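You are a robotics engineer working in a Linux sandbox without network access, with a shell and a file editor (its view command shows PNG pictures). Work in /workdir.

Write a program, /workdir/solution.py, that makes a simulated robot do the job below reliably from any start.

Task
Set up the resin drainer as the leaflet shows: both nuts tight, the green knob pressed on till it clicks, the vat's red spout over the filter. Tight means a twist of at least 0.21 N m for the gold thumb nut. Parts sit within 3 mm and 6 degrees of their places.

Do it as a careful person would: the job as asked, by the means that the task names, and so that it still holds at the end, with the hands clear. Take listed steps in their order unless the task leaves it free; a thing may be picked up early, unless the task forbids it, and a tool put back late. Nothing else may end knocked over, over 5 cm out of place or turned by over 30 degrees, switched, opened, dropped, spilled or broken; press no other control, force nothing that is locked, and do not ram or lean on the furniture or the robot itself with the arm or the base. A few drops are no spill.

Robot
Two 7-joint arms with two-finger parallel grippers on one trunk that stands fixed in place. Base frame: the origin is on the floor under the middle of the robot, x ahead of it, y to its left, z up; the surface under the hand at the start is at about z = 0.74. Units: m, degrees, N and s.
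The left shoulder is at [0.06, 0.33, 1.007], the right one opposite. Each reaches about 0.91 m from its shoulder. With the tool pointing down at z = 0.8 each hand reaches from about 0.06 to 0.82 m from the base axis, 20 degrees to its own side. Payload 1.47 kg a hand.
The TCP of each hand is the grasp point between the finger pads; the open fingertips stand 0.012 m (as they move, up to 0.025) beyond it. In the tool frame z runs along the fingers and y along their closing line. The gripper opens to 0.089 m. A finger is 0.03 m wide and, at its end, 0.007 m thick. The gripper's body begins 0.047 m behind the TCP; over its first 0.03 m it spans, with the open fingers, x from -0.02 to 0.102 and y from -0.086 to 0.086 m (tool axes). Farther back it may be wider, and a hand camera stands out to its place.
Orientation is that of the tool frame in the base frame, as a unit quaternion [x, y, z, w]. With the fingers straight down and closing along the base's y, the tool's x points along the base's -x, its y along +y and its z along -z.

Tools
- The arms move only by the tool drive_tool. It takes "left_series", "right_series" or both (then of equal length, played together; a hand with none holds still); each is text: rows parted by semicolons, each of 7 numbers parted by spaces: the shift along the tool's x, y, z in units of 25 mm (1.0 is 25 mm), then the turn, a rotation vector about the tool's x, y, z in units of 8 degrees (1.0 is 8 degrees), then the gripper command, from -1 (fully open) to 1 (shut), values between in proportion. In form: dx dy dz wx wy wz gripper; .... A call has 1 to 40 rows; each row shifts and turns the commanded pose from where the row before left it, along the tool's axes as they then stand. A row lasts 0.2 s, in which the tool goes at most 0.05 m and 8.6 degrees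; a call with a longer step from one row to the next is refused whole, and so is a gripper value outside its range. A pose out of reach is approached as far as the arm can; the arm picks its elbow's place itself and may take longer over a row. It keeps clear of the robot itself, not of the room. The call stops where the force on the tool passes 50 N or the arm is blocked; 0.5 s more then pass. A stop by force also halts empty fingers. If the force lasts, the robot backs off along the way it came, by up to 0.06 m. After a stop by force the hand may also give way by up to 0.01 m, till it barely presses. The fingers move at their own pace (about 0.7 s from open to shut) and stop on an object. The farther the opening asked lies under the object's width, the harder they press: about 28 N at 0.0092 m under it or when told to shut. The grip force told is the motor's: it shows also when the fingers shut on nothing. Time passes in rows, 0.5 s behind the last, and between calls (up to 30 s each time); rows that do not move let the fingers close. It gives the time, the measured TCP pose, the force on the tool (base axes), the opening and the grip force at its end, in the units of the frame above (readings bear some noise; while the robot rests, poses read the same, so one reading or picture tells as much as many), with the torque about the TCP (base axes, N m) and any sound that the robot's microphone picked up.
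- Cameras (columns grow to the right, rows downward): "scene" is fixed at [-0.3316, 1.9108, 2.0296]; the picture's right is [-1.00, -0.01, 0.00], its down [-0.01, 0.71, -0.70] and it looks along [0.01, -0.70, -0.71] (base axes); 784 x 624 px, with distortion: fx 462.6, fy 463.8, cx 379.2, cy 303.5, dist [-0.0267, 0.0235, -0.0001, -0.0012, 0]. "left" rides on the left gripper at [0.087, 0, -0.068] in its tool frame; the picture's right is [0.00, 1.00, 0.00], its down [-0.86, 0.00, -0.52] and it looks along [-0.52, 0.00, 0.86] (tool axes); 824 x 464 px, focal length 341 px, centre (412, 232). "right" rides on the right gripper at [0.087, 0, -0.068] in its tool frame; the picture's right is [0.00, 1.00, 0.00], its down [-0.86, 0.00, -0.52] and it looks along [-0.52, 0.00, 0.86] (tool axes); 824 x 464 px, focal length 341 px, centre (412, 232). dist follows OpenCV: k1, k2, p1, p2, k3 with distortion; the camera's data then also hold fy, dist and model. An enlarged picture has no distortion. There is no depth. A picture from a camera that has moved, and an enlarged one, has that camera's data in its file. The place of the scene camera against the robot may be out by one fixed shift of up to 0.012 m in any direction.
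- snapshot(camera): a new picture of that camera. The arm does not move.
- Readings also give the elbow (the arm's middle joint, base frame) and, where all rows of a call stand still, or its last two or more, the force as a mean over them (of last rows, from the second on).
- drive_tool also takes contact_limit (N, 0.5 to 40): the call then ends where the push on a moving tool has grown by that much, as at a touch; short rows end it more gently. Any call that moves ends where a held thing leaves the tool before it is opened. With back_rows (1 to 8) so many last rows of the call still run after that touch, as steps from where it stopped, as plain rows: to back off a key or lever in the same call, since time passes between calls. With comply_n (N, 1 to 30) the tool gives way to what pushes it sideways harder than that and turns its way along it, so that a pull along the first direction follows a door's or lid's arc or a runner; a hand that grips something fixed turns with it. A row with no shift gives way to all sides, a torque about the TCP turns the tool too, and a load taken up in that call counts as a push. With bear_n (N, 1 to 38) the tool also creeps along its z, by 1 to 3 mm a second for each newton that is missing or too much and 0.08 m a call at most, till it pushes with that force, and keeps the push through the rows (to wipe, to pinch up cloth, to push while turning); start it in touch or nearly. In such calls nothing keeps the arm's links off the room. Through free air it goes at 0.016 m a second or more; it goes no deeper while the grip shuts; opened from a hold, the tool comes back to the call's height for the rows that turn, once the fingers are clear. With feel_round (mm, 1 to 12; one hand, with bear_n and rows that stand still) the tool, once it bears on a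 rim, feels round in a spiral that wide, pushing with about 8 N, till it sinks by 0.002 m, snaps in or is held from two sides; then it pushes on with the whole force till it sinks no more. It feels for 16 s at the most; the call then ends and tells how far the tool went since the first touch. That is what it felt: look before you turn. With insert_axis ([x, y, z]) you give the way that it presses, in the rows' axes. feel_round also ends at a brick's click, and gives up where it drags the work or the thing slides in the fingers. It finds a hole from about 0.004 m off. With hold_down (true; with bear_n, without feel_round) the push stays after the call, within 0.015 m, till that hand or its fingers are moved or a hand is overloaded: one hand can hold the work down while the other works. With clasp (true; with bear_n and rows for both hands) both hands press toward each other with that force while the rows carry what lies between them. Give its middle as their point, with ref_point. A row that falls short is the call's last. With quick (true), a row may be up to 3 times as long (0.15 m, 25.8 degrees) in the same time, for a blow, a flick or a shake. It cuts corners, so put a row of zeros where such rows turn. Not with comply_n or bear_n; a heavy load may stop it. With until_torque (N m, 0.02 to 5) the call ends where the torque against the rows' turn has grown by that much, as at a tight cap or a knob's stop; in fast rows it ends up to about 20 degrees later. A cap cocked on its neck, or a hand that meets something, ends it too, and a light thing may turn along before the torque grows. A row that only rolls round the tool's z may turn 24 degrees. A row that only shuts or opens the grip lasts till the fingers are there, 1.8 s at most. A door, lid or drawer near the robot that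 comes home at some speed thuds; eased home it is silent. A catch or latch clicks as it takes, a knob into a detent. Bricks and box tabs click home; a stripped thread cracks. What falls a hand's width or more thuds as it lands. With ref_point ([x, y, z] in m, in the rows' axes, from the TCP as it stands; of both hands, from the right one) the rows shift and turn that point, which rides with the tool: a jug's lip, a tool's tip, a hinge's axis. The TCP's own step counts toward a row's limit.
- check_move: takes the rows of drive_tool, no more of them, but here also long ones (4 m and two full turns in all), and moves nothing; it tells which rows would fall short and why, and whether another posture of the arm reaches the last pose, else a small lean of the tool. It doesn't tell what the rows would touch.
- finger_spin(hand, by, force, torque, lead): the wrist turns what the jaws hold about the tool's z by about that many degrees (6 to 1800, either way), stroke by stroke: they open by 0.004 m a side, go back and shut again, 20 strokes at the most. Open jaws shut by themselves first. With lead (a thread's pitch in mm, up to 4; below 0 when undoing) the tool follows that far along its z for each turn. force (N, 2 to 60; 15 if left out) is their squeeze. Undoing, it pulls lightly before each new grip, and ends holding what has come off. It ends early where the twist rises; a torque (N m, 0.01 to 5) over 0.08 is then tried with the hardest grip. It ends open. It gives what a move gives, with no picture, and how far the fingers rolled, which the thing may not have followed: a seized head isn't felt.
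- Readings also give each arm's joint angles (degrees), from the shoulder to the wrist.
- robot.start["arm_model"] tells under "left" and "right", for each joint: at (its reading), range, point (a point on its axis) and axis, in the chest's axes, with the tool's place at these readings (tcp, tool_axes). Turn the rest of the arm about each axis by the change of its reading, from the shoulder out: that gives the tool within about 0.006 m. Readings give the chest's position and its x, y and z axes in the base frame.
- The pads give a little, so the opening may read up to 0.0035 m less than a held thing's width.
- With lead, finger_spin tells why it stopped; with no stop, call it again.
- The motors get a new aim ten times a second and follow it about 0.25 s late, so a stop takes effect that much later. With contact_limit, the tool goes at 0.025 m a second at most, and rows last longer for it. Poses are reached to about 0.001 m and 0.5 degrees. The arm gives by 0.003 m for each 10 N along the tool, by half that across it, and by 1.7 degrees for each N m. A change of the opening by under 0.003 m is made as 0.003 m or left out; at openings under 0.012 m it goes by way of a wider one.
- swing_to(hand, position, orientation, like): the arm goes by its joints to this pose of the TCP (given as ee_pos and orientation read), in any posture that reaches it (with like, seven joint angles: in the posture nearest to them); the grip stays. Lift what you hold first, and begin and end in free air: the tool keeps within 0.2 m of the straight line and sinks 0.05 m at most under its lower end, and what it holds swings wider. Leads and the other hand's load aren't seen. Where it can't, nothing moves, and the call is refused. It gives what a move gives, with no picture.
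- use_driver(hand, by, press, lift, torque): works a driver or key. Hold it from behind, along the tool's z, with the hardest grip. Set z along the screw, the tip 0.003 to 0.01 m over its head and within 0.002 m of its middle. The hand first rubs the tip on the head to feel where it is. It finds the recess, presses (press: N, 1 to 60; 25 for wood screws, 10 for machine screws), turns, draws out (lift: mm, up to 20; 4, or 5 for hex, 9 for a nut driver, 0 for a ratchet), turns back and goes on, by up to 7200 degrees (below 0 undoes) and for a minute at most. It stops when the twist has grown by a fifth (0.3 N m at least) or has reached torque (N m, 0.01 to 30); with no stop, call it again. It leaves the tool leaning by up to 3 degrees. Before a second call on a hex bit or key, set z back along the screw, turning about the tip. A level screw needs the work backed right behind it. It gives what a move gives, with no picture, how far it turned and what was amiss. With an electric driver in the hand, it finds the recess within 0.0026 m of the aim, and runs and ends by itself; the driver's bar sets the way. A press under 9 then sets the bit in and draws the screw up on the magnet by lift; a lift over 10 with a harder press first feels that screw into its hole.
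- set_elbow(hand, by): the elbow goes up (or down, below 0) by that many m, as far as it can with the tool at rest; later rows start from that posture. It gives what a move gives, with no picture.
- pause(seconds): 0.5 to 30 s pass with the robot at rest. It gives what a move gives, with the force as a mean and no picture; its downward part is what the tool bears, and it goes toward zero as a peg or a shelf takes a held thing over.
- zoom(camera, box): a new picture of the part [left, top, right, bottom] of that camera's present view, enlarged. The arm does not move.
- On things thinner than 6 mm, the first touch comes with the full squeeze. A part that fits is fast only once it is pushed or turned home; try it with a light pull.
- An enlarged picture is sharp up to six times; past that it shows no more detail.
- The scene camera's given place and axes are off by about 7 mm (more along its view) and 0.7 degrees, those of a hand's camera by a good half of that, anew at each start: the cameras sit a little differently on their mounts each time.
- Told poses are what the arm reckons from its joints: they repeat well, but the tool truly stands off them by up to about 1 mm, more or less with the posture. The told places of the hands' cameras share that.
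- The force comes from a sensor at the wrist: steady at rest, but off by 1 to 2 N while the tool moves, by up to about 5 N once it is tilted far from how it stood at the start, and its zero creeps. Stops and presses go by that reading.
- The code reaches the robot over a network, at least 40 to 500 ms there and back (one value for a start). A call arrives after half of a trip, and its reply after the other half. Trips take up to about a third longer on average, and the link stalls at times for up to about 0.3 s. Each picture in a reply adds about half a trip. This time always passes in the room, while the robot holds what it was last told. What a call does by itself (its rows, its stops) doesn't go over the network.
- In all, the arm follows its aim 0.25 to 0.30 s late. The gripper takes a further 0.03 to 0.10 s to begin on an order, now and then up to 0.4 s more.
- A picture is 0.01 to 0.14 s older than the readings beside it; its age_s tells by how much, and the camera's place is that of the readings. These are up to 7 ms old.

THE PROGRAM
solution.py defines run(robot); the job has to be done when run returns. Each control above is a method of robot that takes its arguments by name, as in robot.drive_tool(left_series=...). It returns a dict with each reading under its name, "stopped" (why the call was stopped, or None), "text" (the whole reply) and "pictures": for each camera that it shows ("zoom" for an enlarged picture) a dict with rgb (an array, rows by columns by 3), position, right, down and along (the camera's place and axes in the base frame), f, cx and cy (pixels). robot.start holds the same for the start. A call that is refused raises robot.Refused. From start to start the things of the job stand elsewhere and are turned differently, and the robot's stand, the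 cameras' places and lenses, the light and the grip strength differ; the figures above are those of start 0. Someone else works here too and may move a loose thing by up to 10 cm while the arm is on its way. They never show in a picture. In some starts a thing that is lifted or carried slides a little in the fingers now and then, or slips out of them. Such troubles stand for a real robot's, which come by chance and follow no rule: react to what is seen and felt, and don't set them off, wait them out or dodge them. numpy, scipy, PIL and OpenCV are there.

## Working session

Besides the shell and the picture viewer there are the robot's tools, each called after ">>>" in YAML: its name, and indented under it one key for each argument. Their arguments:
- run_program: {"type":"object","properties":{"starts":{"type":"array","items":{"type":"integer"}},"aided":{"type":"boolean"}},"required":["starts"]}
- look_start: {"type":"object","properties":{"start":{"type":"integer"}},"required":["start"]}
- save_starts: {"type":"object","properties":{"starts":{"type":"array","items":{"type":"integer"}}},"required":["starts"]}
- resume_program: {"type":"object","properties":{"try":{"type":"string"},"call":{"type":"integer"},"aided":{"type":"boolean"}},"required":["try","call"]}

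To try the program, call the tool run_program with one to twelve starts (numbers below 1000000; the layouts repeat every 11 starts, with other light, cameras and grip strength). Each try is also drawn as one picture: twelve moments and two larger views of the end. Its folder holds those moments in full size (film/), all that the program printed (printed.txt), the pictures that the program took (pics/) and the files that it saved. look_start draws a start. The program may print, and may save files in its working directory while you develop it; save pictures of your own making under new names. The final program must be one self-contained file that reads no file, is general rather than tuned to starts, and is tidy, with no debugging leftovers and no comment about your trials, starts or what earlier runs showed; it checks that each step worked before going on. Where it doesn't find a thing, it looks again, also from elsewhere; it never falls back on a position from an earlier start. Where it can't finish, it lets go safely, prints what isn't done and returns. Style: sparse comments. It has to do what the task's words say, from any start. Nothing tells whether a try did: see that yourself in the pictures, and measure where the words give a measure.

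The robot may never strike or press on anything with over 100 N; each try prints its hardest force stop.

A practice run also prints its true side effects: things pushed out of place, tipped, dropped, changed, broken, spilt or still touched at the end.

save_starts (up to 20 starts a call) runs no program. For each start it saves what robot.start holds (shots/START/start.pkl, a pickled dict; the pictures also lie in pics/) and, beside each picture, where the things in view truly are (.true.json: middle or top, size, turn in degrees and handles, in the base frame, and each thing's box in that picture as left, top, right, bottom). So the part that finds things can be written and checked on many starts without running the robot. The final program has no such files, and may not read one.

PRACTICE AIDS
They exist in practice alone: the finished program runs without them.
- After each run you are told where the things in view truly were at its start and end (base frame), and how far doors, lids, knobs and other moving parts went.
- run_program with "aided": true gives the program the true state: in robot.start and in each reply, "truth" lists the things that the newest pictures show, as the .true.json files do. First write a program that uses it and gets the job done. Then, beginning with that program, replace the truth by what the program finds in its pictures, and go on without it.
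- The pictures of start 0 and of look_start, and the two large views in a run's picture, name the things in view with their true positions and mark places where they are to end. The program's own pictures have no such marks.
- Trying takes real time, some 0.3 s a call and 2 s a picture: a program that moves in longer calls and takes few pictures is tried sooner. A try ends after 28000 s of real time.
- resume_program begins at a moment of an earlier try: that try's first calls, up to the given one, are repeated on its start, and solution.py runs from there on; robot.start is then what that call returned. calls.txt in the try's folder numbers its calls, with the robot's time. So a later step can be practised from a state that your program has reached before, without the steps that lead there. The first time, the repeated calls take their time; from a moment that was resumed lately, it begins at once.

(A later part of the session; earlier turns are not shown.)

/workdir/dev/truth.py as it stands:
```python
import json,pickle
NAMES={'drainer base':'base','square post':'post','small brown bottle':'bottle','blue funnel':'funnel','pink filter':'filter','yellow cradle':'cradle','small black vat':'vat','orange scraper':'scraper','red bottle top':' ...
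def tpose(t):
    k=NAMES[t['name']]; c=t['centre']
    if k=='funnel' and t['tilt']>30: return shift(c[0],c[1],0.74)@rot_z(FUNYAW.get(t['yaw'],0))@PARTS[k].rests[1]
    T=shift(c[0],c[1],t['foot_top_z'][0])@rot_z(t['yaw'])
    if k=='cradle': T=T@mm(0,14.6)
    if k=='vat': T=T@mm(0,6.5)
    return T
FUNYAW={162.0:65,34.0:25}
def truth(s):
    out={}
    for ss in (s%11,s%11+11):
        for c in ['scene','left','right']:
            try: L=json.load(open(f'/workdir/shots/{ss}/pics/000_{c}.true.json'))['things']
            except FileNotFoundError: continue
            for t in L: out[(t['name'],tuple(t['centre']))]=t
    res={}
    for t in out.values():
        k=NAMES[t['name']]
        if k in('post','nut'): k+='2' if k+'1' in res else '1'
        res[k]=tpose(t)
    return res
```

```bash
cd /workdir; cat src/m_job.py; python3 dev/lg.py 034_71 440 700
```

```text
# ---------------------------------------------------------------- the job

TIGHT = 0.25
FASTENED = ("knob", "nut1", "nut2")


class Job(Worker):
    """fast: what has clicked or is tight. stranded: parts for whose sake the drainer is being taken apart."""

    def __init__(self, robot):
        super().__init__(robot)
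        self.fast, self.stranded, self.checked = set(), set(), {}

    def done(self, name):
        return name in self.world.placed and (name in self.fast or name not in FASTENED)

    def next_part(self):
        return next((name for name in ORDER if not self.done(name)), None)

    def fetch(self, transfer, fixed=()):
        """Clear the way for a transfer, or if it is clear take the part. Tells whether it is in the hand."""
        name, pick = transfer.name, transfer.pick
        if transfer.blockers:
            blocker = min(transfer.blockers, key=ORDER.index)
            self.tactics.blocked.append(middle(blocker, self.world.poses[blocker])[:2])
            self.set_aside(blocker, (*fixed, name))
            return False
        key = (kind(name), pick.hand, pick.grip)
        self.tactics.shunned[key] = self.tactics.shunned.get(key, 0) + 0.5
        self.fast.discard(name)
        self.pick(name, pick)
        return True

    def set_aside(self, name, fixed=(), transfer=None):
        transfer = transfer or self.tactics.to_spot(name, fixed)
        if not transfer:
            if kind(name) in self.world.fallen:
                self.make_room(name, fixed)
            self.world.drop(name, self.world.poses[name])
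            raise Trouble(f"the {kind(name)} can't be taken as it lies")
        if self.fetch(transfer, fixed):
            self.stranded.discard(name)
            self.set_down(alike(name, transfer.goal))

    def make_room(self, name, fixed):
        """For a part that can't be gripped: push it, or clear what is beside it, or undo the last step."""
        world, tactics = self.world, self.tactics
        way = tactics.shove(name)
        beside = set(tactics.planner("left").touching(name, world.poses[name], 0.035)) & set(world.loose()) - set(fixed)
        built = [known for known in ORDER[::-1] if known in world.placed]
        built = list(itertools.takewhile(lambda known: known not in self.fast, built))
        unbuilt = {known: pose for known, pose in world.poses.items() if known not in built}
        if way:
            self.shove(name, way)
        elif beside:
            self.set_aside(min(beside, key=ORDER.index), (*fixed, name))
        elif built and name in unbuilt and tactics.reachable(name, unbuilt, world.loose()):
            self.stranded.add(name)
            self.set_aside(built[0], (*fixed, name))

    def boxed_in(self, name):
        """A later part that could not be taken any more once this one is in place."""
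        world, tactics = self.world, self.tactics
        others = [later for later in world.loose() if later != name]
        for later in others:
            if apart(self.checked.get(later, np.eye(4)), world.poses[later]) > 0.01:
                if tactics.reachable(later, *tactics.future(later)):
                    self.checked[later] = world.poses[later]
                elif (not tactics.reachable(later, {**world.poses, name: world.seat(name)}, others)
                      and tactics.reachable(later, world.poses, world.loose())):
                    return later

    def install(self, name):
        world, tactics = self.world, self.tactics
        twin = kind(name) + "2"
        if twin != name and twin in world.loose():
            first = tactics.to_seat(name)
            world.swap(name, twin)
            if cheapest([first, tactics.to_seat(name)]) is first:
                world.swap(name, twin)
        early = self.boxed_in(name)
        if early:
            return self.set_aside(early)
        vague = world.askew.get(name) or kind(name) in STEADY and lean(world.poses[name]) > 10
        direct = None if vague else tactics.to_seat(name)
        if not direct or direct.cost > 6:
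            staged = tactics.to_spot(name, limit=direct.cost - 3 if direct else np.inf)
            if staged or not direct:
                return self.set_aside(name, (), staged)
        if self.fetch(direct):
            self.rig.heard = ""
            self.insert()

    def press_knob(self):
        rig, world = self.rig, self.world
        way = self.tactics.press(world.poses["knob"] @ mm(z=19))
        if not way:
            raise Trouble("the knob can't be pressed from any side")
        offset = inverse(world.poses["knob"]) @ way.pose
        self.travel(way.hand, way.joints, 0.0)
        self.look(way.hand, "base", "roll", "knob")
        goal = world.poses["knob"] @ offset
        rig.drive(way.hand, shift(0, 0, 0.005) @ goal, contact_limit=5)
        for force in (16, 26, 34, 40):
            rig.drive(way.hand, shift(0, 0, -0.03) @ goal, speed=0.008, contact_limit=force)
            if rig.clicked():
                self.fast.add("knob")
                break
        rig.drive(way.hand, way.go.poses(goal, 1), speed=0.06)
        if "knob" not in self.fast:
            raise Trouble("the knob has not clicked")
        self.confirm(way.hand, "knob")

    def screw(self, name):
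        """Run a nut down stroke by stroke, then tighten it while reading the twist."""
        rig, world = self.rig, self.world
        way, sweep = self.tactics.wrench(name)
        if not way:
            raise Trouble("the nut can't be turned from any side")
        hand, grip = way.hand, way.grip
        world.poses[name] = shift(*world.poses[name][:3, 3])
        way.pose = shift(*(world.poses[name] - world.seat(name))[:3, 3]) @ way.pose
        offset = inverse(world.poses[name]) @ way.pose
        self.reach(name, way)
        try:
            turned = 0.0
            while turned < 4000:
                nut, rest = world.poses[name], world.seat(name)[2, 3]
                rig.drive(hand, nut @ offset, speed=0.02)
                rig.jaws(hand, grip.width - 0.015)
                if abs(rig.opening(hand) - grip.width) > 0.003:
                    world.drop(name, nut)
                    raise Trouble("the fingers did not close properly on the nut")
                sink = min(LEAD * sweep / 360, max(0.0, nut[2, 3] - rest))
                went, firm = rig.circle(hand, nut[:3, 3], -sweep, -sink, until_torque=0.12)
                rig.jaws(hand, grip.loose)
                if firm:
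                    more, twist_now = self.tighten(hand, grip, nut[:3, 3], sweep + went)
                    went += more
                    if twist_now >= TIGHT:
                        self.fast.add(name)
                        break
                turned -= went
                world.poses[name] = shift(0, 0, sink * went / sweep) @ nut
                if rig.circle(hand, nut[:3, 3], -went, 0.0, until_torque=0.3)[1]:
                    raise Trouble("the open fingers met something as they turned back")
                self.look(hand, "cradle", name)
            else:
                raise Trouble("the nut does not get tight")
        finally:
            rig.jaws(hand, grip.loose)
            rig.drive(hand, way.go.poses(rig.tool(hand), 1), speed=0.06)
        world.poses[name] = world.seat(name)
        self.confirm(hand, name)

    def tighten(self, hand, grip, centre, room):
        """Turn on in small steps. Tells the turn, and the twist: what the reading falls by as the jaws open."""
        rig, went = self.rig, 0.0
        zero = reading = rig.twist_about(hand, centre)
        rig.jaws(hand, grip.width - 0.015)
        while reading - zero < TIGHT + 0.035 and room + went > 2 and went > -60:
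            went += rig.circle(hand, centre, -min(room + went, 7 if went and reading - zero < 0.1 else 3), 0.0, step=2)[0]
            reading = rig.twist_about(hand, centre)
        rig.jaws(hand, grip.loose)
        return went, reading - rig.twist_about(hand, centre)

    def step(self):
        """Do the next thing that needs doing."""
        world, name = self.world, self.next_part()
        if self.held and self.held.name == name and self.held.tries < 2 and set(world.under(name)) <= set(world.poses):
            self.insert()
        elif self.held:
            self.put_away()
        elif world.lost:
            self.search(min(world.lost, key=["base", "block", *ORDER].index))
        elif self.stranded:
            self.set_aside(min(self.stranded))
        elif name not in world.placed:
            self.install(name)
        elif name == "knob":
            self.press_knob()
        else:
            self.screw(name)

    def work(self):
        mishaps = {}
        self.survey()
        while self.next_part():
            name = self.next_part()
            try:
                self.step()
                mishaps[name] = mishaps.get(name, 0) + 0.3
            except Trouble as trouble:
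                print(f"{trouble}; trying again")
                mishaps[name] = mishaps.get(name, 0) + (0.5 if isinstance(trouble, Moved) else 1)
            if mishaps[name] > 12:
                return

    def let_go(self):
        """The last resort: lower the held part till it rests on something, and open the jaws."""
        drop = span(self.held.name, self.here())[0] - BENCH + 0.03
        self.carry(shift(0, 0, -drop) @ self.here(), speed=0.025, contact_limit=4)
        self.abandon()

    def finish(self):
        """Let go of whatever is held and bring the hands clear."""
        for action in (self.put_away, self.put_away, self.put_away, self.let_go):
            if self.held:
                attempt(action)
        for hand in HANDS:
            attempt(self.park, hand)


def run(robot):
    job = Job(robot)
    try:
        job.work()
    finally:
        job.finish()
        missing = [name for name in ORDER if not job.done(name)]
        print("Not done: " + ", ".join(missing) if missing else "The drainer is set up.")
 441.6 < lower height 2.9 off [ 0.8 -0.2]
 443.4 < lower height 2.9 off [1.1 0.1]
 446.9 < confirm post1 seat d[ 1.7 -0.5 1.1] 90.4deg
 446.9 > fetch post2 l g11(90) 5.8+1.0=8.3 to [0.39 0.32]
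 473.7 PRINT the post has slipped out of the fingers; trying again
 473.7 > search ==== post2
 491.9 < find post2 1.07 [0.23 0.44 0.75] on None [0 0 0.42 1.1 0] T[-0.6 0.6 -0.3] tilt 90.0/90 yaw -0.1 [3s]
 510.3 < find post2 0.96 [0.23 0.44 0.75] on None [0 0.3 0.19 1.07 0.98] T[-0.4 0.2 -0.3] tilt 90.0/90 yaw -0.2 [3s]
 510.3 > fetch post2 l g7(-55) 2.5+1.4=3.9 to [ 0.69 -0.04]
 527.1 < find post2 0.84 [0.29 0.57 0.83] on None [0.79 0.84 0.33] T[ 55.1 129.7 81.5] tilt 0.0/90 yaw -22.0
 527.1 PRINT the fingers did not close properly on the post; trying again
 527.1 > fetch post2 l g2(-15) 0.9+0.6=1.6 to [ 0.69 -0.04]
 531.7 refit v126 post2 False [0.0] 126 tint 0.00 1.00 6 d[0. 0. 0.] 0.0deg T[ 55.1 129.7 81.5] tilt 0.0/90 yaw -22.0
 531.7 < find post2 0.98 [0.23 0.44 0.75] on None [0 0.14 1.01] T[ 0.4 0.5 -0.3] tilt 90.0/90 yaw -0.2
 533.6 PRINT the post is not where it was; trying again
 533.6 > fetch post2 l g7(-55) 2.9+1.4=4.3 to [ 0.69 -0.04]
 544.9 < find post2 0.83 [0.28 0.57 0.83] on None [0.78 0.83 0.27] T[ 51.1 128.8 81.5] tilt 0.0/90 yaw -22.6
 544.9 PRINT the fingers did not close properly on the post; trying again
 544.9 > fetch post2 l g1(15) 1.1+0.9=2.0 to [ 0.69 -0.04]
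 549.8 refit v131 post2 False [0.12] 191 tint 0.02 0.98 43 d[0. 0. 0.] 0.0deg T[ 51.1 128.8 81.5] tilt 0.0/90 yaw -22.6
 549.8 < turn_round post2 FLIP [57 53] T[ 8.4 0.3 -0.3] tilt 90.0/90 yaw 0.0
 549.8 < find post2 0.88 [0.24 0.44 0.75] on None [0.5 0.26 0.91] T[ 8.4 0.3 -0.3] tilt 90.0/90 yaw 0.0
 551.9 PRINT the post is not where it was; trying again
 551.9 > fetch post2 l g49(45) 6.8+0.9=7.7 to [ 0.69 -0.04]
 557.0 < turn_round post2 FLIP [64 50] T[22.9 -4.4 -0.3] tilt 90.0/90 yaw 1.9
 558.2 PRINT the post is not where it was; trying again
 558.2 > fetch post2 l g50(-45) 6.1+0.6=6.7 to [ 0.69 -0.04]
 564.3 < turn_round post2 FLIP [36 30] T[-1.3 -0.1 -0.3] tilt 90.0/90 yaw -0.2
 566.1 PRINT the post is not where it was; trying again
 566.1 > fetch post2 l g5(45) 2.7+1.3=4.0 to [ 0.69 -0.04]
 579.3 < find post2 0.94 [0.22 0.51 0.83] on None [0 0.94 0.18] T[-12.1 72.4 81.5] tilt 0.0/90 yaw -40.7
 579.3 PRINT the fingers did not close properly on the post; trying again
 579.3 > fetch post2 l g3(30) 1.9+0.7=2.6 to [ 0.69 -0.04]
 585.0 refit v138 post2 False [0.19] 218 tint 0.54 0.33 39 d[0. 0. 0.] 0.0deg T[-12.1 72.4 81.5] tilt 0.0/90 yaw -40.7
 585.0 < turn_round post2 FLIP [88 77] T[ 8.2 -0.2 -0.3] tilt 90.0/90 yaw -0.1
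 585.0 < find post2 0.85 [0.24 0.44 0.75] on None [0 0.27 0.88] T[ 8.2 -0.2 -0.3] tilt 90.0/90 yaw -0.1
 587.1 PRINT the post is not where it was; trying again
 587.1 > fetch post2 l g49(45) 7.2+0.9=8.1 to [ 0.69 -0.04]
 594.3 < turn_round post2 FLIP [19 15] T[30.9 -7.5 -0.3] tilt 90.0/90 yaw -2.2
 596.2 PRINT the post is not where it was; trying again
 596.2 > fetch post2 l g50(-45) 6.5+0.6=7.2 to [ 0.69 -0.04]
 601.9 refit v141 post2 False [0.27] 146 tint 0.03 0.96 6 d[0. 0. 0.] 0.0deg T[30.9 -7.5 -0.3] tilt 90.0/90 yaw -2.2
 601.9 < find post2 0.87 [0.25 0.45 0.83] on None [0 0.87 0.63] T[12.2 3. 81.5] tilt 0.0/90 yaw 12.3
 603.8 PRINT the post is not where it was; trying again
 603.8 > fetch post2 l g1(15) 1.8+0.8=2.6 to [ 0.69 -0.04]
 606.4 refit v142 post2 False [0.27] 190 tint 0.83 0.00 42 d[0. 0. 0.] 0.0deg T[12.2 3. 81.5] tilt 0.0/90 yaw 12.3
 606.4 < find post2 1.01 [0.26 0.44 0.75] on None [0 0.44 1.04] T[21.2 1.2 -0.3] tilt 90.0/90 yaw -0.1
 608.3 PRINT the post is not where it was; trying again
 608.3 > fetch post2 l g50(-45) 6.9+0.6=7.5 to [ 0.69 -0.04]
 612.1 < turn_round post2 FLIP [40 32] T[-0.7 -0.1 -0.3] tilt 90.0/90 yaw -0.3
 613.2 PRINT the post is not where it was; trying again
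 613.2 > fetch post2 l g5(45) 3.2+1.3=4.5 to [ 0.69 -0.04]
 625.8 < find post2 0.97 [0.22 0.51 0.83] on None [0 0.97 0.43] T[-11.5 69.2 81.5] tilt 0.0/90 yaw 43.6
 625.8 PRINT the fingers did not close properly on the post; trying again
 625.8 > fetch post2 l g2(-15) 1.7+1.0=2.7 to [ 0.69 -0.04]
 630.9 refit v148 post2 False [0.03] 125 tint 0.00 1.00 6 d[0. 0. 0.] 0.0deg T[-11.5 69.2 81.5] tilt 0.0/90 yaw 43.6
 630.9 < find post2 0.86 [0.23 0.44 0.75] on None [0.08 0.15 0.89] T[ 0.6 0.7 -0.3] tilt 90.0/90 yaw -0.2
 632.8 PRINT the post is not where it was; trying again
 632.8 > fetch post2 l g49(45) 7.7+0.8=8.4 to [ 0.69 -0.04]
 646.4 < find post2 0.00
 646.4 PRINT the fingers did not close properly on the post; trying again
 646.4 > fetch post2 l g49(45) 7.9+0.8=8.6 to [ 0.69 -0.04]
 658.1 < find post2 0.00
 658.1 PRINT the fingers did not close properly on the post; trying again
 658.1 > fetch post2 l g5(45) 3.4+1.2=4.6 to [ 0.69 -0.04]
 666.8 < find post2 0.00
 666.8 PRINT the fingers did not close properly on the post; trying again
 671.4 PRINT Not done: post2 cradle nut1 nut2 vat
 671.4 real 866 cpu 111 calls 459 pics 160
```

```bash
cd /workdir; python3 dev/lg.py 034_71 510 532 -a; ls runs/034_start71 | head -20; ls runs/034_start71 | grep -E 'v12[0-6]'; cat dev/mont.py; cat dev/load.py
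```

```text
 510.3 #339 swing l p [190.5 516.5 906.8] F [0.1 -0.2 0.0] w 88.3 0.1 [-52 -44 -10 162 2 66 60]
 510.3 < find post2 0.96 [0.23 0.44 0.75] on None [0 0.3 0.19 1.07 0.98] T[-0.4 0.2 -0.3] tilt 90.0/90 yaw -0.2 [3s]
 510.3 > install ==== post2
 510.3 > fetch post2 l g7(-55) 2.5+1.4=3.9 to [ 0.69 -0.04]
 516.1 #341 drive l 1 p [190.7 516.6 907. ] F [0.1 -0.4 0.2] w 36.5 0.0 q
 518.9 #342 swing l p [129.4 510.9 749.6] F [0.3 -0.8 -0.5] w 36.5 0.0 [-94 51 -8 121 29 100 89]
 518.9 refit v122 post2 True [0.7] 138 tint 0.62 0.17 6 d[-1. -0.6 0. ] 0.4deg T[-1.4 -0.3 -0.3] tilt 90.0/90 yaw -0.6
 521.0 #344 drive l 9 {6} p [143.6 492.2 749.4] F [0.5 -0.8 0.0] w 36.5 0.1 q
 521.0 refit v123 post2 True [0.66] 145 tint 0.68 0.17 6 d[-2.1 0.5 0. ] 0.0deg T[-3.5 0.2 -0.3] tilt 90.0/90 yaw -0.6
 522.1 #346 drive l 9 {6} p [143.5 492.3 749.3] F [0.4 -0.8 0.0] w 36.5 0.1 q
 522.1 refit v124 post2 True [0.67] 147 tint 0.64 0.17 6 d[-3.1 1. 0. ] 0.4deg T[-6.6 1.2 -0.3] tilt 90.0/90 yaw -0.9
 523.2 #348 drive l 11 {6} p [143.5 492.3 749.3] F [0.6 -0.8 -0.1] w 36.5 0.0 q
 524.5 #349 drive l 1 p [143.5 492.3 749.3] F [0.5 -0.8 0.1] w 8.8 0.0 q
 525.5 #350 drive l 1 p [143.5 492.3 749.3] F [0.5 -0.8 -0.1] w 36.0 0.1 q
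 527.1 #351 drive l 2 {15} p [129.1 511.4 750.2] F [0.5 -0.8 0.0] w 36.0 0.2 q
 527.1 < find post2 0.84 [0.29 0.57 0.83] on None [0.79 0.84 0.33] T[ 55.1 129.7 81.5] tilt 0.0/90 yaw -22.0
 527.1 PRINT the fingers did not close properly on the post; trying again
 527.1 > install ==== post2
 527.1 > fetch post2 l g2(-15) 0.9+0.6=1.6 to [ 0.69 -0.04]
 530.5 #353 swing l p [ 283. 567.6 1005.1] F [0.1 -1.0 0.6] w 36.0 0.0 [-44 -16 3 126 -8 86 124]
 531.7 #354 swing l p [310.4 563.5 961.3] F [0.0 -0.7 -0.1] w 36.0 0.2 [-39 -18 3 135 -12 72 129]
 531.7 refit v126 post2 False [0.0] 126 tint 0.00 1.00 6 d[0. 0. 0.] 0.0deg T[ 55.1 129.7 81.5] tilt 0.0/90 yaw -22.0
 531.7 < find post2 0.98 [0.23 0.44 0.75] on None [0 0.14 1.01] T[ 0.4 0.5 -0.3] tilt 90.0/90 yaw -0.2
calls.txt
film
film.png
log.txt
pics
printed.txt
solution.py
v010.pkl
v010_look.jpg
v011.pkl
v011_look.jpg
v012.pkl
v012_look.jpg
v013.pkl
v013_post2.jpg
v014.pkl
v014_post2.jpg
v015.pkl
v015_look.jpg
v016.pkl
v120.pkl
v120_search.jpg
v121.pkl
v121_search.jpg
v122.pkl
v122_look.jpg
v123.pkl
v123_look.jpg
v124.pkl
v124_look.jpg
v125.pkl
v125_look.jpg
v126.pkl
v126_look.jpg
import sys
from PIL import Image, ImageDraw
def mont(files,out,cols=3,w=550,crop=None):
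    ims=[]
    for f in files:
        im=Image.open(f).convert('RGB')
        if crop: im=im.crop(crop)
        im=im.resize((w,int(im.size[1]*w/im.size[0])),Image.LANCZOS)
        ImageDraw.Draw(im).text((3,3),f.split('/')[-1][:-4],fill=(255,255,0)); ims.append(im)
    h=max(i.size[1] for i in ims)
    m=Image.new('RGB',(w*cols,h*((len(ims)+cols-1)//cols)))
    for i,im in enumerate(ims): m.paste(im,(w*(i%cols),h*(i//cols)))
    m.save(out)
if __name__=='__main__':
    crop=None; a=sys.argv[1:]
    if a[0]=='sq': crop=(180,0,644,464); a=a[1:]
    mont(a[2:],'/tmp/m.png',int(a[0]),int(a[1]),crop)
import glob,sys,pickle,time
for _f in sorted(glob.glob('/workdir/src/[a-y]_*.py')): exec(compile(open(_f).read(),_f,'exec'))
np.set_printoptions(precision=3,suppress=True,linewidth=170)
def savei(n,im): cv2.imwrite(n,np.ascontiguousarray(im[...,::-1]))
def start(s): return pickle.load(open(f'/workdir/shots/{s}/start.pkl','rb'))
exec(open('/workdir/dev/truth.py').read())
L0={h:Lens() for h in HANDS}
def lview(f,lens=None):
    d=pickle.load(open(f,'rb')); t=d['told']
    if lens is None:
        lens=Lens(); lens.mount=d['mount']; lens.green=d.get('green',np.log(np.array([95,125,100.])).astype('f4'))
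    v=View(dict(rgb=d['rgb'],position=t[:3,3],right=t[:3,0],down=t[:3,1],along=t[:3,2],f=d['f'],cx=d['centre'][0]+.5,cy=d['centre'][1]+.5),lens,d['tool'],d['opening'],d.get('arm',np.zeros((0,4)))); v.hand=d['hand']; v.opening=d['opening']
    return v
def overlay(v,bodies,box=None,k=3,gain=1.4):
    box=box or (0,0,824,464); im=cv2.resize(np.clip(v.rgb[box[1]:box[3],box[0]:box[2]]*gain,0,255).astype('u1'),None,fx=k,fy=k,interpolation=cv2.INTER_CUBIC)
    for i,(m,p) in enumerate(bodies):
        o=Outline(v,m,p,bodies[:i]+bodies[i+1:],150)
        for u in (v.project(apply(p,o.local))[0]-box[:2]+.5)*k-.5: cv2.circle(im,(int(round(u[0])),int(round(u[1]))),1 if k>1.2 else 0,(255,255,0) if i%2 else (0,255,255),-1)
    return im
def tposes(L):
    res={}
    for t in L:
        k=NAMES[t['name']]
        if k in('post','nut'): k+='2' if k+'1' in res else '1'
        res[k]=tpose(t)
    return res
def survey(s,run='011'):
    d=pickle.load(open(f'/workdir/runs/{run}_start{s}/survey.pkl','rb')); lens={h:Lens() for h in HANDS}; vs=[]; seen={}
    for v in d['views']:
        h=v['hand']; st=v['state']
        vs.append(View(v['pic'],lens[h],frame(st[h+'_ee_pos'],Rotation.from_quat(st[h+'_orientation']).as_matrix()),st[h+'_opening'],armb(d['start'],st,other(h)))); vs[-1].hand=h
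        for t in st.get('truth',[]): seen[(t['name'],tuple(np.round(np.array(t['centre'])*50)))]=t
    return vs,tposes(seen.values())
CC=dict(bench=(0,90,0),blue=(0,0,255),lime=(120,255,0),pink=(255,100,255),red=(255,0,0),orange=(255,128,0),yellow=(255,255,0),wood=(170,120,70),grey=(128,128,128))
def classes(v):
    im=sum(v.colour([n])[...,None]*np.array(c) for n,c in CC.items())
    k=v.colour(['black'])[...,None]; w=v.colour(['white'])[...,None]
    return (im*(1-k)*(1-w)+255*w).astype('u1')

def armb(s0,st,h):
    chest=frame(s0["chest position"], np.array(s0["chest axes"]).T); links=Chain(s0['arm_model'][h],chest).links(st[h+'_joint angles'])
    return np.concatenate([arm_balls(links),carried(links[3],gripper_balls(WIDEST))])

def rview(run,k):
    """view k of a run like '013_4'; .d holds the state after it was used"""
    folder=f"/workdir/runs/{run.replace('_','_start')}"; f=glob.glob(f'{folder}/v{k:03d}.pkl')
    if not f: return None
    d=pickle.load(open(f[0],'rb')); t=d['told']
    allp=sorted((x for x in glob.glob(f"{folder}/pics/*.png") if 'scene' not in x),key=lambda x:(int(x.split('/')[-1].split('_')[0]),x)); g=[allp[k-1]]
    assert np.abs(np.array(json.load(open(g[0][:-3]+'json'))['position'])-t[:3,3]).max()<5e-4,(run,k)
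    lens=Lens(); lens.mount=d['mount']; lens.green=d['green']
    v=View(dict(rgb=cv2.imread(g[0])[...,::-1].copy(),position=t[:3,3],right=t[:3,0],down=t[:3,1],along=t[:3,2],f=d['f'],cx=d['centre'][0]+.5,cy=d['centre'][1]+.5),lens,d['tool'],d['opening'],d['arm'])
    v.hand,v.opening,v.d,v.k,v.run=d['hand'],d['opening'],d,k,run; v.zoomed=d['f']>360
    return v
def rmeta(run):
    return {int(f[-7:-4]):pickle.load(open(f,'rb')) for f in sorted(glob.glob(f"/workdir/runs/{run.replace('_','_start')}/v*.pkl"))}
def true_of(d,name,near):
    ts=[t for t in d['truth'] if NAMES.get(t['name'])==kind(name)]
    return min(ts,key=lambda t:np.linalg.norm(np.array(t['centre'])-near)) if ts else None
def rsurvey(run,n=9):
    folder=f"/workdir/runs/{run.replace('_','_start')}"; lens={h:Lens() for h in HANDS}; vs=[]
    allp=sorted((x for x in glob.glob(f"{folder}/pics/*.png") if 'scene' not in x),key=lambda x:(int(x.split('/')[-1].split('_')[0]),x))
    M=rmeta(run); n=min(M)-1
    mount={d['hand']:inverse(d['tool'])@d['told'] for d in M.values()}
    for f in allp[:n]:
        j=json.load(open(f[:-3]+'json')); h=f.split('_')[-1][:-4]; pic=dict(j,rgb=cv2.imread(f)[...,::-1].copy())
        cam=frame(j['position'],np.column_stack([j['right'],j['down'],j['along']])); tool=cam@inverse(mount[h]); tool[:3,:3]=Rotation.from_matrix(tool[:3,:3]).as_matrix()
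        v=View(pic,lens[h],tool,WIDEST,np.zeros((0,4))); v.hand=h; vs.append(v)
    return vs
```

```bash
cd /workdir; cat src/d_parts.py
```

```text
# ---------------------------------------------------------------- the kit

def box(dx, dy, low, high, at=(0, 0), corner=0.0, under=np.eye(4)):
    """A solid to keep clear of: (pose, half sizes and corner radius)."""
    return (under @ shift(at[0] / 1000, at[1] / 1000, (low + high) / 2000),
            np.array([dx / 2, dy / 2, (high - low) / 2, corner]) / 1000)


def drum(radius, low, high, at=(0, 0)):
    return box(2 * radius, 2 * radius, low, high, at, radius)


def mm(x=0.0, y=0.0, z=0.0):
    return shift(x / 1000, y / 1000, z / 1000)


class Grip:
    """A way to hold a part: the tool's pose in the part's frame once the fingers are shut on it."""

    def __init__(self, width, low, tilt, cost=0.0, at=np.eye(4), beyond=18.0):
        self.width, self.tilt = width / 1000, tilt
        self.wide, self.loose = min(self.width + 0.016, WIDEST), min(self.width + 0.01, WIDEST)
        self.cost = cost + abs(tilt) / 30 + max(tilt, 0) / 90
        sin = np.sin(np.radians(tilt))
        tips = mm(beyond * sin, 0, low + 15 * abs(sin)) @ hand_down(0, tilt)
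        self.pose = at @ tips @ shift(0, 0, -fingertip(self.width))


def grips(width, low, tilts, cost=0.0, **place):
    return [Grip(width, low, tilt, cost, **place) for tilt in tilts]


def shallow(width, low, cost=1.0, **place):
    """Grips that reach only just past the axis, for a part that lies on its side or stands far off."""
    return grips(width, low, (45, -45, 55, -55, 65, -65), cost, beyond=3, **place)


def flat(width, low, reach, cost):
    """Grips for a thin part that lies on its side: the leading corner of the fingers gets so far past its axis."""
    return [Grip(width, low, s * tilt, cost, beyond=(reach - 15 * np.cos(np.radians(tilt))) / np.sin(np.radians(tilt)))
            for tilt in (45, 65, 90) for s in (1, -1)]


def from_below(width, top):
    """The same for a part that lies on its head."""
    return shallow(width, 2, 2.0, at=mm(z=top) @ rot_x(180))


def all_round(width, z, at=np.eye(4)):
    """Grips from any side that reach just past a point on the axis, for a part that lies askew."""
    return [Grip(width, -6, 0, 4.5, at @ mm(z=z) @ rot_y(turn)) for turn in range(0, 360, 20)]


class Part:
    """symmetry: how many turns about z look alike. rests: its poses on the bench, upright first."""

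    def __init__(self, colours, pieces, solids, symmetry=1, holds=(), rests=()):
        mesh = (Mesh if solids else Wire)(*pieces)
        self.colours, self.mesh, self.solids = colours, mesh, solids
        self.symmetry, self.grips = symmetry, list(holds)
        self.round = symmetry > 4
        self.rests = [np.eye(4)]
        for turn in rests:
            x, y, _ = turn[:3, :3] @ mesh.middle
            self.rests.append(shift(-x, -y, -(mesh.points @ turn[2, :3]).min()) @ turn)
        self.skin, self.facing = mesh.scatter(160)


def hole(radius, z, at):
    return lathe((radius + 0.5, z), (radius, z), (radius, z - 3), at=at)


def socket(dx, dy, inner_x, inner_y, top, at):
    return stack((0, 0, 14), (dx, dy, 14), (dx, dy, top), (inner_x, inner_y, top), (inner_x, inner_y, 14), at=at)


def ring(outer, inner, top, at):
    return lathe((0, 14), (outer, 14), (outer, top), (inner, top), (inner, 14), at=at)


SLOT, PEG, BOTTLE_RING, SPINDLE_RING = (-118, -40), (-66, -56), (0, -40), (100, -40)
SOCKETS = ((-92, 40), (92, 40))
BLOCK_HOLES = ((-85, 45), (-20, 45))
RAMP = mm(0, -60.0, 9.4) @ rot_x(25)
TUBE = lathe((17.4, 0), (28.8, 0), (28.8, 110), (17.4, 110), (17.4, 0))
ROUND = 24
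BRIGHT = ("cap", "scraper", "funnel", "filter", "knob", "cradle")
TILTS = (0, 15, -15, 30, -30, 45, -45, -55, 65, -65, -78, 90, -90)
MILD, STEEP = TILTS[:7], (65, -65, 90, -90)
ON_SIDE, HEAD_DOWN = rot_y(-90), rot_y(180)

PARTS = {
    "base": Part(
        ("grey", "black"),
        [stack((0, 0, 0), (280, 160, 0), (280, 160, 11.5), (279.3, 159.3, 12.8), (277.5, 157.5, 13.7), (275, 155, 14),
               (0, 0, 14)),
         socket(16, 62, 4.7, 51.3, 41.6, SLOT), lathe((0, 14), (13, 14), (13, 22.8), (0, 22.8), at=PEG),
         ring(32, 29, 26, BOTTLE_RING), ring(30.1, 16.3, 30, SPINDLE_RING),
         *[socket(32, 32, 20.7, 20.7, 35.6, at) for at in SOCKETS]],
        [box(280, 160, 0, 14), box(16, 62, 12, 42, SLOT), drum(13, 12, 23, PEG), drum(32, 12, 26, BOTTLE_RING),
         drum(30, 12, 30, SPINDLE_RING), *[box(32, 32, 12, 36, at) for at in SOCKETS]]),
    "block": Part(
        ("wood", "cream"),
        [brick(250, 150, 0, 34), hole(28, 34, (15, -38)), hole(10.4, 34, (-80, -38)), hole(17, 34, (45, 45))],
        [box(250, 150, 0, 34)]),
    "scraper": Part(
        ("orange", "red"),
        [stack((0, 0, 0), (4, 49.5, 0), (4, 49.5, 36.6), (4, 20.6, 56.3), (0, 0, 56.3)),
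         bar((0, 0, 0, 56.3), (9.4, 18.2, 1, 56.3), (12.4, 21.2, 2.5, 58.3), (12.4, 21.2, 2.5, 121.8),
             (10.9, 19.7, 2, 123.2), (8.4, 17.2, 1, 123.8), (0, 0, 0, 123.8))],
        [box(4, 50, 0, 54), box(12, 21, 54, 124)], 2,
        grips(12.6, 84, TILTS, at=rot_z(90)) + grips(21.2, 84, MILD, 1.5)
        + flat(21.2, 64, 3.3, 1.5) + flat(21.2, 88, 1.5, 3)
        + all_round(21.2, 90) + all_round(12.6, 90, rot_z(90)), [ON_SIDE]),
    "cap": Part(
        ("red", "pink"), [lathe((0, 16), (14.2, 16), (14.2, 0), (16.5, 0), (16.5, 18.2), (0, 18.2))],
        [drum(16.5, 0, 18.2)], ROUND,
        grips(33, 3.5, TILTS) + shallow(33, 2) + from_below(33, 18.2) + all_round(33, 9), [ON_SIDE, HEAD_DOWN]),
    "spindle": Part(
        ("wood",), [lathe((0, 0), (16, 0), (16, 127.8), (13.1, 132), (6, 132), (6, 140.6), (4.5, 143), (0, 143))],
        [drum(16, 0, 132), drum(6, 132, 143)], ROUND,
        grips(32, 88, TILTS, beyond=12) + shallow(32, 72) + grips(32, 58, STEEP, 1, beyond=7) + all_round(32, 50),
        [ON_SIDE]),
    "bottle": Part(
        ("black", "white"), [lathe((0, 0), (27.1, 0), (27.1, 69.6), (13.6, 79.8), (13.6, 100), (10.1, 100), (10.1, 60))],
        [drum(27, 0, 72), drum(20, 72, 78), drum(13.5, 78, 100)], ROUND,
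        grips(54, 42, TILTS) + grips(27, 82, TILTS, 0.8) + shallow(27, 81) + all_round(54, 35), [ON_SIDE]),
    "funnel": Part(
        ("blue",),
        [lathe((7.4, 9), (7.4, 0), (9.4, 0), (9.4, 17.8), (15, 17.8), (15, 20.9), (11.7, 20.9), (30, 45), (30, 55),
               (27.6, 55), (27.6, 46), (7.4, 20.5), (7.4, 9))],
        [drum(9, 0, 18), drum(15, 18, 27), drum(21, 27, 34), drum(26, 34, 40), drum(30, 40, 55)], ROUND,
        grips(60, 38, TILTS) + shallow(60, 33) + grips(30, -10, (65, -65), 1, beyond=5)
        + from_below(60, 55) + all_round(60, 50), [mm(z=-1.2) @ rot_y(-65), HEAD_DOWN, ON_SIDE]),
    "roll": Part(
        ("white",), [TUBE], [drum(29, 0, 110)], ROUND,
        grips(58, 72, TILTS) + grips(58, 42, STEEP, 1) + shallow(58, 72) + all_round(58, 45), [ON_SIDE]),
    "knob": Part(
        ("lime",), [lathe((0, 11), (6.2, 11), (6.2, 0), (21, 0), (21, 10.8), (19, 16), (10, 18), (0, 18.7))],
        [drum(21, 0, 18)], ROUND,
        grips(42, 3, TILTS) + shallow(42, 2) + from_below(42, 18.7) + all_round(42, 6), [HEAD_DOWN, ON_SIDE]),
    "filter": Part(
        ("pink",),
        [lathe((0, 0), (10, 0), (24, 18), (27, 18), (27, 27), (30.1, 27), (30.1, 38.2), (24.2, 38.2), (24.2, 18.5),
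               (0, 5))],
        [drum(18, 0, 10), drum(27, 10, 27), drum(30, 27, 38)], ROUND,
        grips(60, 29, TILTS) + shallow(60, 24) + from_below(60, 38.2) + all_round(60, 32.5),
        [rot_y(-47), HEAD_DOWN, ON_SIDE]),
    "post": Part(
        ("wood", "grey", "black"),
        [brick(19.4, 19.4, 0, 161.7), lathe((0, 161.7), (3.8, 161.7), (3.8, 181), (3, 183), (0, 183), sides=18)],
        [box(20, 20, 0, 162), drum(4, 162, 184)], 4,
        grips(20, 126, TILTS, beyond=7) + flat(20, 85, 6.7, 1) + all_round(20, 70)
        + [grip for low in (-5, 35, 135) for grip in flat(20, low, 4, 4)], [ON_SIDE]),
    "cradle": Part(
        ("yellow",),
        [brick(214, 36, 0, 7.6)] + [piece for s in (1, -1) for piece in (
            hole(4.7, 7.6, (s * 92, 0)), brick(4.8, 26.8, 7.6, 55, (s * 49.5, 0)),
            slab([(-60, 0), (45, 0), (45, 58.3), (-60, 9.4)], s * 28.5, 13),
            slab([(-74, 0), (-60, 0), (-60, 9.4), (-65.9, 22), (-74, 18.7)], s * 28.5, 13))],
        [box(214, 36, 0, 8)] + [solid for s in (1, -1) for solid in (
            box(5, 27, 0, 55, (s * 49.5, 0)), box(13, 14, 0, 22, (s * 28.5, -67)),
            box(13, 35, 0, 25, (s * 28.5, -42.5)), box(13, 35, 0, 42, (s * 28.5, -7.5)),
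            box(13, 35, 0, 58, (s * 28.5, 27.5)))], 1,
        [grip for s in (1, -1) for width, low, x, y, cost in (
            (70, 14, 0, 32, 0), (70, 4, 0, -35, 1), (13, 22, 28.5, 32, 1.5), (13, 22, -28.5, 32, 1.5))
         for grip in grips(width, low, -s * np.sign(y) * np.array([0, 15, 30, 45, 55]), cost,
                           at=mm(x, y) @ rot_z(90 * s), beyond=0)]
        + [grip for yaw in (0, 180) for grip in grips(36, 2.5, (0,), 1.0, at=rot_z(yaw))]),
    "nut": Part(
        ("wood", "yellow", "orange"), [lathe((4, 0), (8.4, 0), (8.4, 4.6), (13.8, 4.6), (13.8, 14.5), (4, 14.5), (4, 0))],
        [drum(14, 0, 14.5)], ROUND,
        grips(27.3, 5, TILTS) + shallow(27.3, 2) + from_below(27.3, 14.5) + all_round(27.3, 9.5), [ON_SIDE, HEAD_DOWN]),
    "vat": Part(
        ("black", "grey"),
        [stack((0, 0, 0), (91.8, 140, 0), (91.8, 140, 27.7), (68.2, 116.2, 27.7), (68.2, 116.2, 3.3), (0, 0, 3.3)),
         brick(26, 13, 15, 17.6, (0, -76.5))],
        [box(92, 140, 0, 3.3), box(26, 13, 12, 22, (0, -76.5))]
        + [solid for s in (1, -1) for solid in (box(12, 140, 0, 27, (s * 40, 0)), box(92, 12, 0, 27, (0, s * 64)))], 1,
        [grip for yaw in (0, 180) for grip in grips(12, 7, MILD, 0.5, at=mm(0, 64) @ rot_z(yaw), beyond=12)]
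        + [grip for yaw in (90, 270) for s in (1, -1) for y, cost in ((30, 0.2), (0, 0), (-30, 0.2)) for grip in grips(
            12, 7, (0, 25, -25, 45, -45, 55, -55), cost, at=mm(s * 40, y) @ rot_z(yaw), beyond=0)],
        [HEAD_DOWN]),
    "leaflet": Part(
        ("white",), [slab([(-100, 2), (-98, 2), (50, 260), (48, 260)], 0, 421)],
        [box(430, 20, 0, 308, under=mm(0, -97) @ rot_x(-29.5)), box(430, 200, 0, 25), box(430, 130, 0, 140, (0, 35))]),
    "fingers": Part(
        ("black",),
        [np.array(line) * [1, s, 1] for s in (1, -1) for line in (
            [(-14.4, 44.45, -25), (-14.4, 44.45, 10.9), (13, 44.45, 10.9)],
            [(14.25, 47, 11.4), (14.25, 52.4, 11.4), (14.25, 52.4, 0)], [(12.2, 55.2, -4), (12.2, 55.2, -23)])], []),
}


class Seat:
    """A part's place on its parent, how deep it goes in (mm), and its play there (mm and degrees)."""

    def __init__(self, parent, at, depth, play):
        self.parent, self.at, self.depth, self.play = parent, at, depth / 1000, play


SEATS = {
    "cap": Seat("base", mm(*PEG, 14), 9, (1, 1, 0.5, 0.5, 0.5, 0)),
    "scraper": Seat("base", mm(*SLOT, 14), 28, (0.5, 0.7, 0.5, 1.5, 1.5, 1)),
    "bottle": Seat("base", mm(*BOTTLE_RING, 14), 12, (1, 1, 0, 0, 0, 0)),
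    "spindle": Seat("base", mm(*SPINDLE_RING, 14), 16, (0.4, 0.4, 0, 0.6, 0.6, 0)),
    "funnel": Seat("bottle", mm(z=82), 18, (1, 1, 0.3, 0.7, 0.7, 0)),
    "roll": Seat("spindle", mm(z=16), 127, (1, 1, 0.3, 0.4, 0.4, 0)),
    "filter": Seat("funnel", mm(z=28), 27, (0.7, 0.7, 0.3, 0.7, 0.7, 0)),
    "knob": Seat("spindle", mm(z=132.2), 11, (1, 1, 0.5, 0, 0, 0)),
    "post1": Seat("base", mm(*SOCKETS[0], 14), 22, (0.3, 0.3, 0, 0.8, 0.8, 1.2)),
    "post2": Seat("base", mm(*SOCKETS[1], 14), 22, (0.3, 0.3, 0, 0.8, 0.8, 1.2)),
    "cradle": Seat("base", mm(0, 40, 176), 21, (2, 2, 0.5, 0.8, 0.3, 1.2)),
    "nut1": Seat("cradle", mm(-92, 0, 7.7), 14, (1, 1, 0.5, 0, 0, 0)),
    "nut2": Seat("cradle", mm(92, 0, 7.7), 14, (1, 1, 0.5, 0, 0, 0)),
    "vat": Seat("cradle", RAMP @ mm(0, 70, 0), 25, (1, 2, 0.4, 0.4, 0.4, 1)),
}
STUD, THREAD, LEAD, SPOUT = np.array([0, 0, 0.183]), 0.008, 0.00125, np.array([0, -0.0765, 0.018])


def kind(name):
    return name.rstrip("12")


def part(name):
    return PARTS[kind(name)]


@functools.cache
def squashed_roll(width):
    return Mesh(TUBE * [1, min(1.0, width / 57.6), 1])


def alike(name, pose):
    """All poses of the thing that come to the same."""
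    count = part(name).symmetry
    return pose @ rot_z(np.arange(count) * 360 / count)


def alike_within(name, a, b, distance):
    """Whether two poses of the thing differ by less than distance at every point."""
    skin = part(name).skin
    return np.linalg.norm(apply(alike(name, a), skin) - apply(b, skin), axis=2).max(1).min() < distance


def flipped(name, pose):
    """The pose with the thing's body in the same place, but the other way round."""
    body = part(name).solids[0][0]
    return pose @ body @ rot_x(180) @ inverse(body)


def middle(name, pose):
    return apply(pose, part(name).mesh.middle[None])[0]


def span(name, pose):
    """The heights of the thing's lowest and highest points."""
    heights = apply(pose, part(name).mesh.points)[:, 2]
    return heights.min(), heights.max()


def skin_balls(name, pose):
    return np.column_stack([apply(pose, part(name).skin), np.full(len(part(name).skin), 0.002)])
```

```bash
cd /workdir; r=runs/034_start71; python3 dev/mont.py 3 560 $r/v119_search.jpg $r/v120_search.jpg $r/v121_search.jpg $r/v122_look.jpg $r/v124_look.jpg $r/v126_look.jpg; grep -E '^ *(342|343|344|345|346|347|348)\b' $r/calls.txt | cut -c1-700; ls $r/film
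```

```text
342 518.9 s swing_to
343 519.0 s snapshot
344 521.0 s drive_tool
345 521.1 s snapshot
346 522.1 s drive_tool
347 522.2 s snapshot
348 523.2 s drive_tool
00_0s.png
01_55s.png
02_82s.png
03_108s.png
04_144s.png
05_182s.png
06_228s.png
07_285s.png
08_355s.png
09_440s.png
10_549s.png
11_672s.png
```

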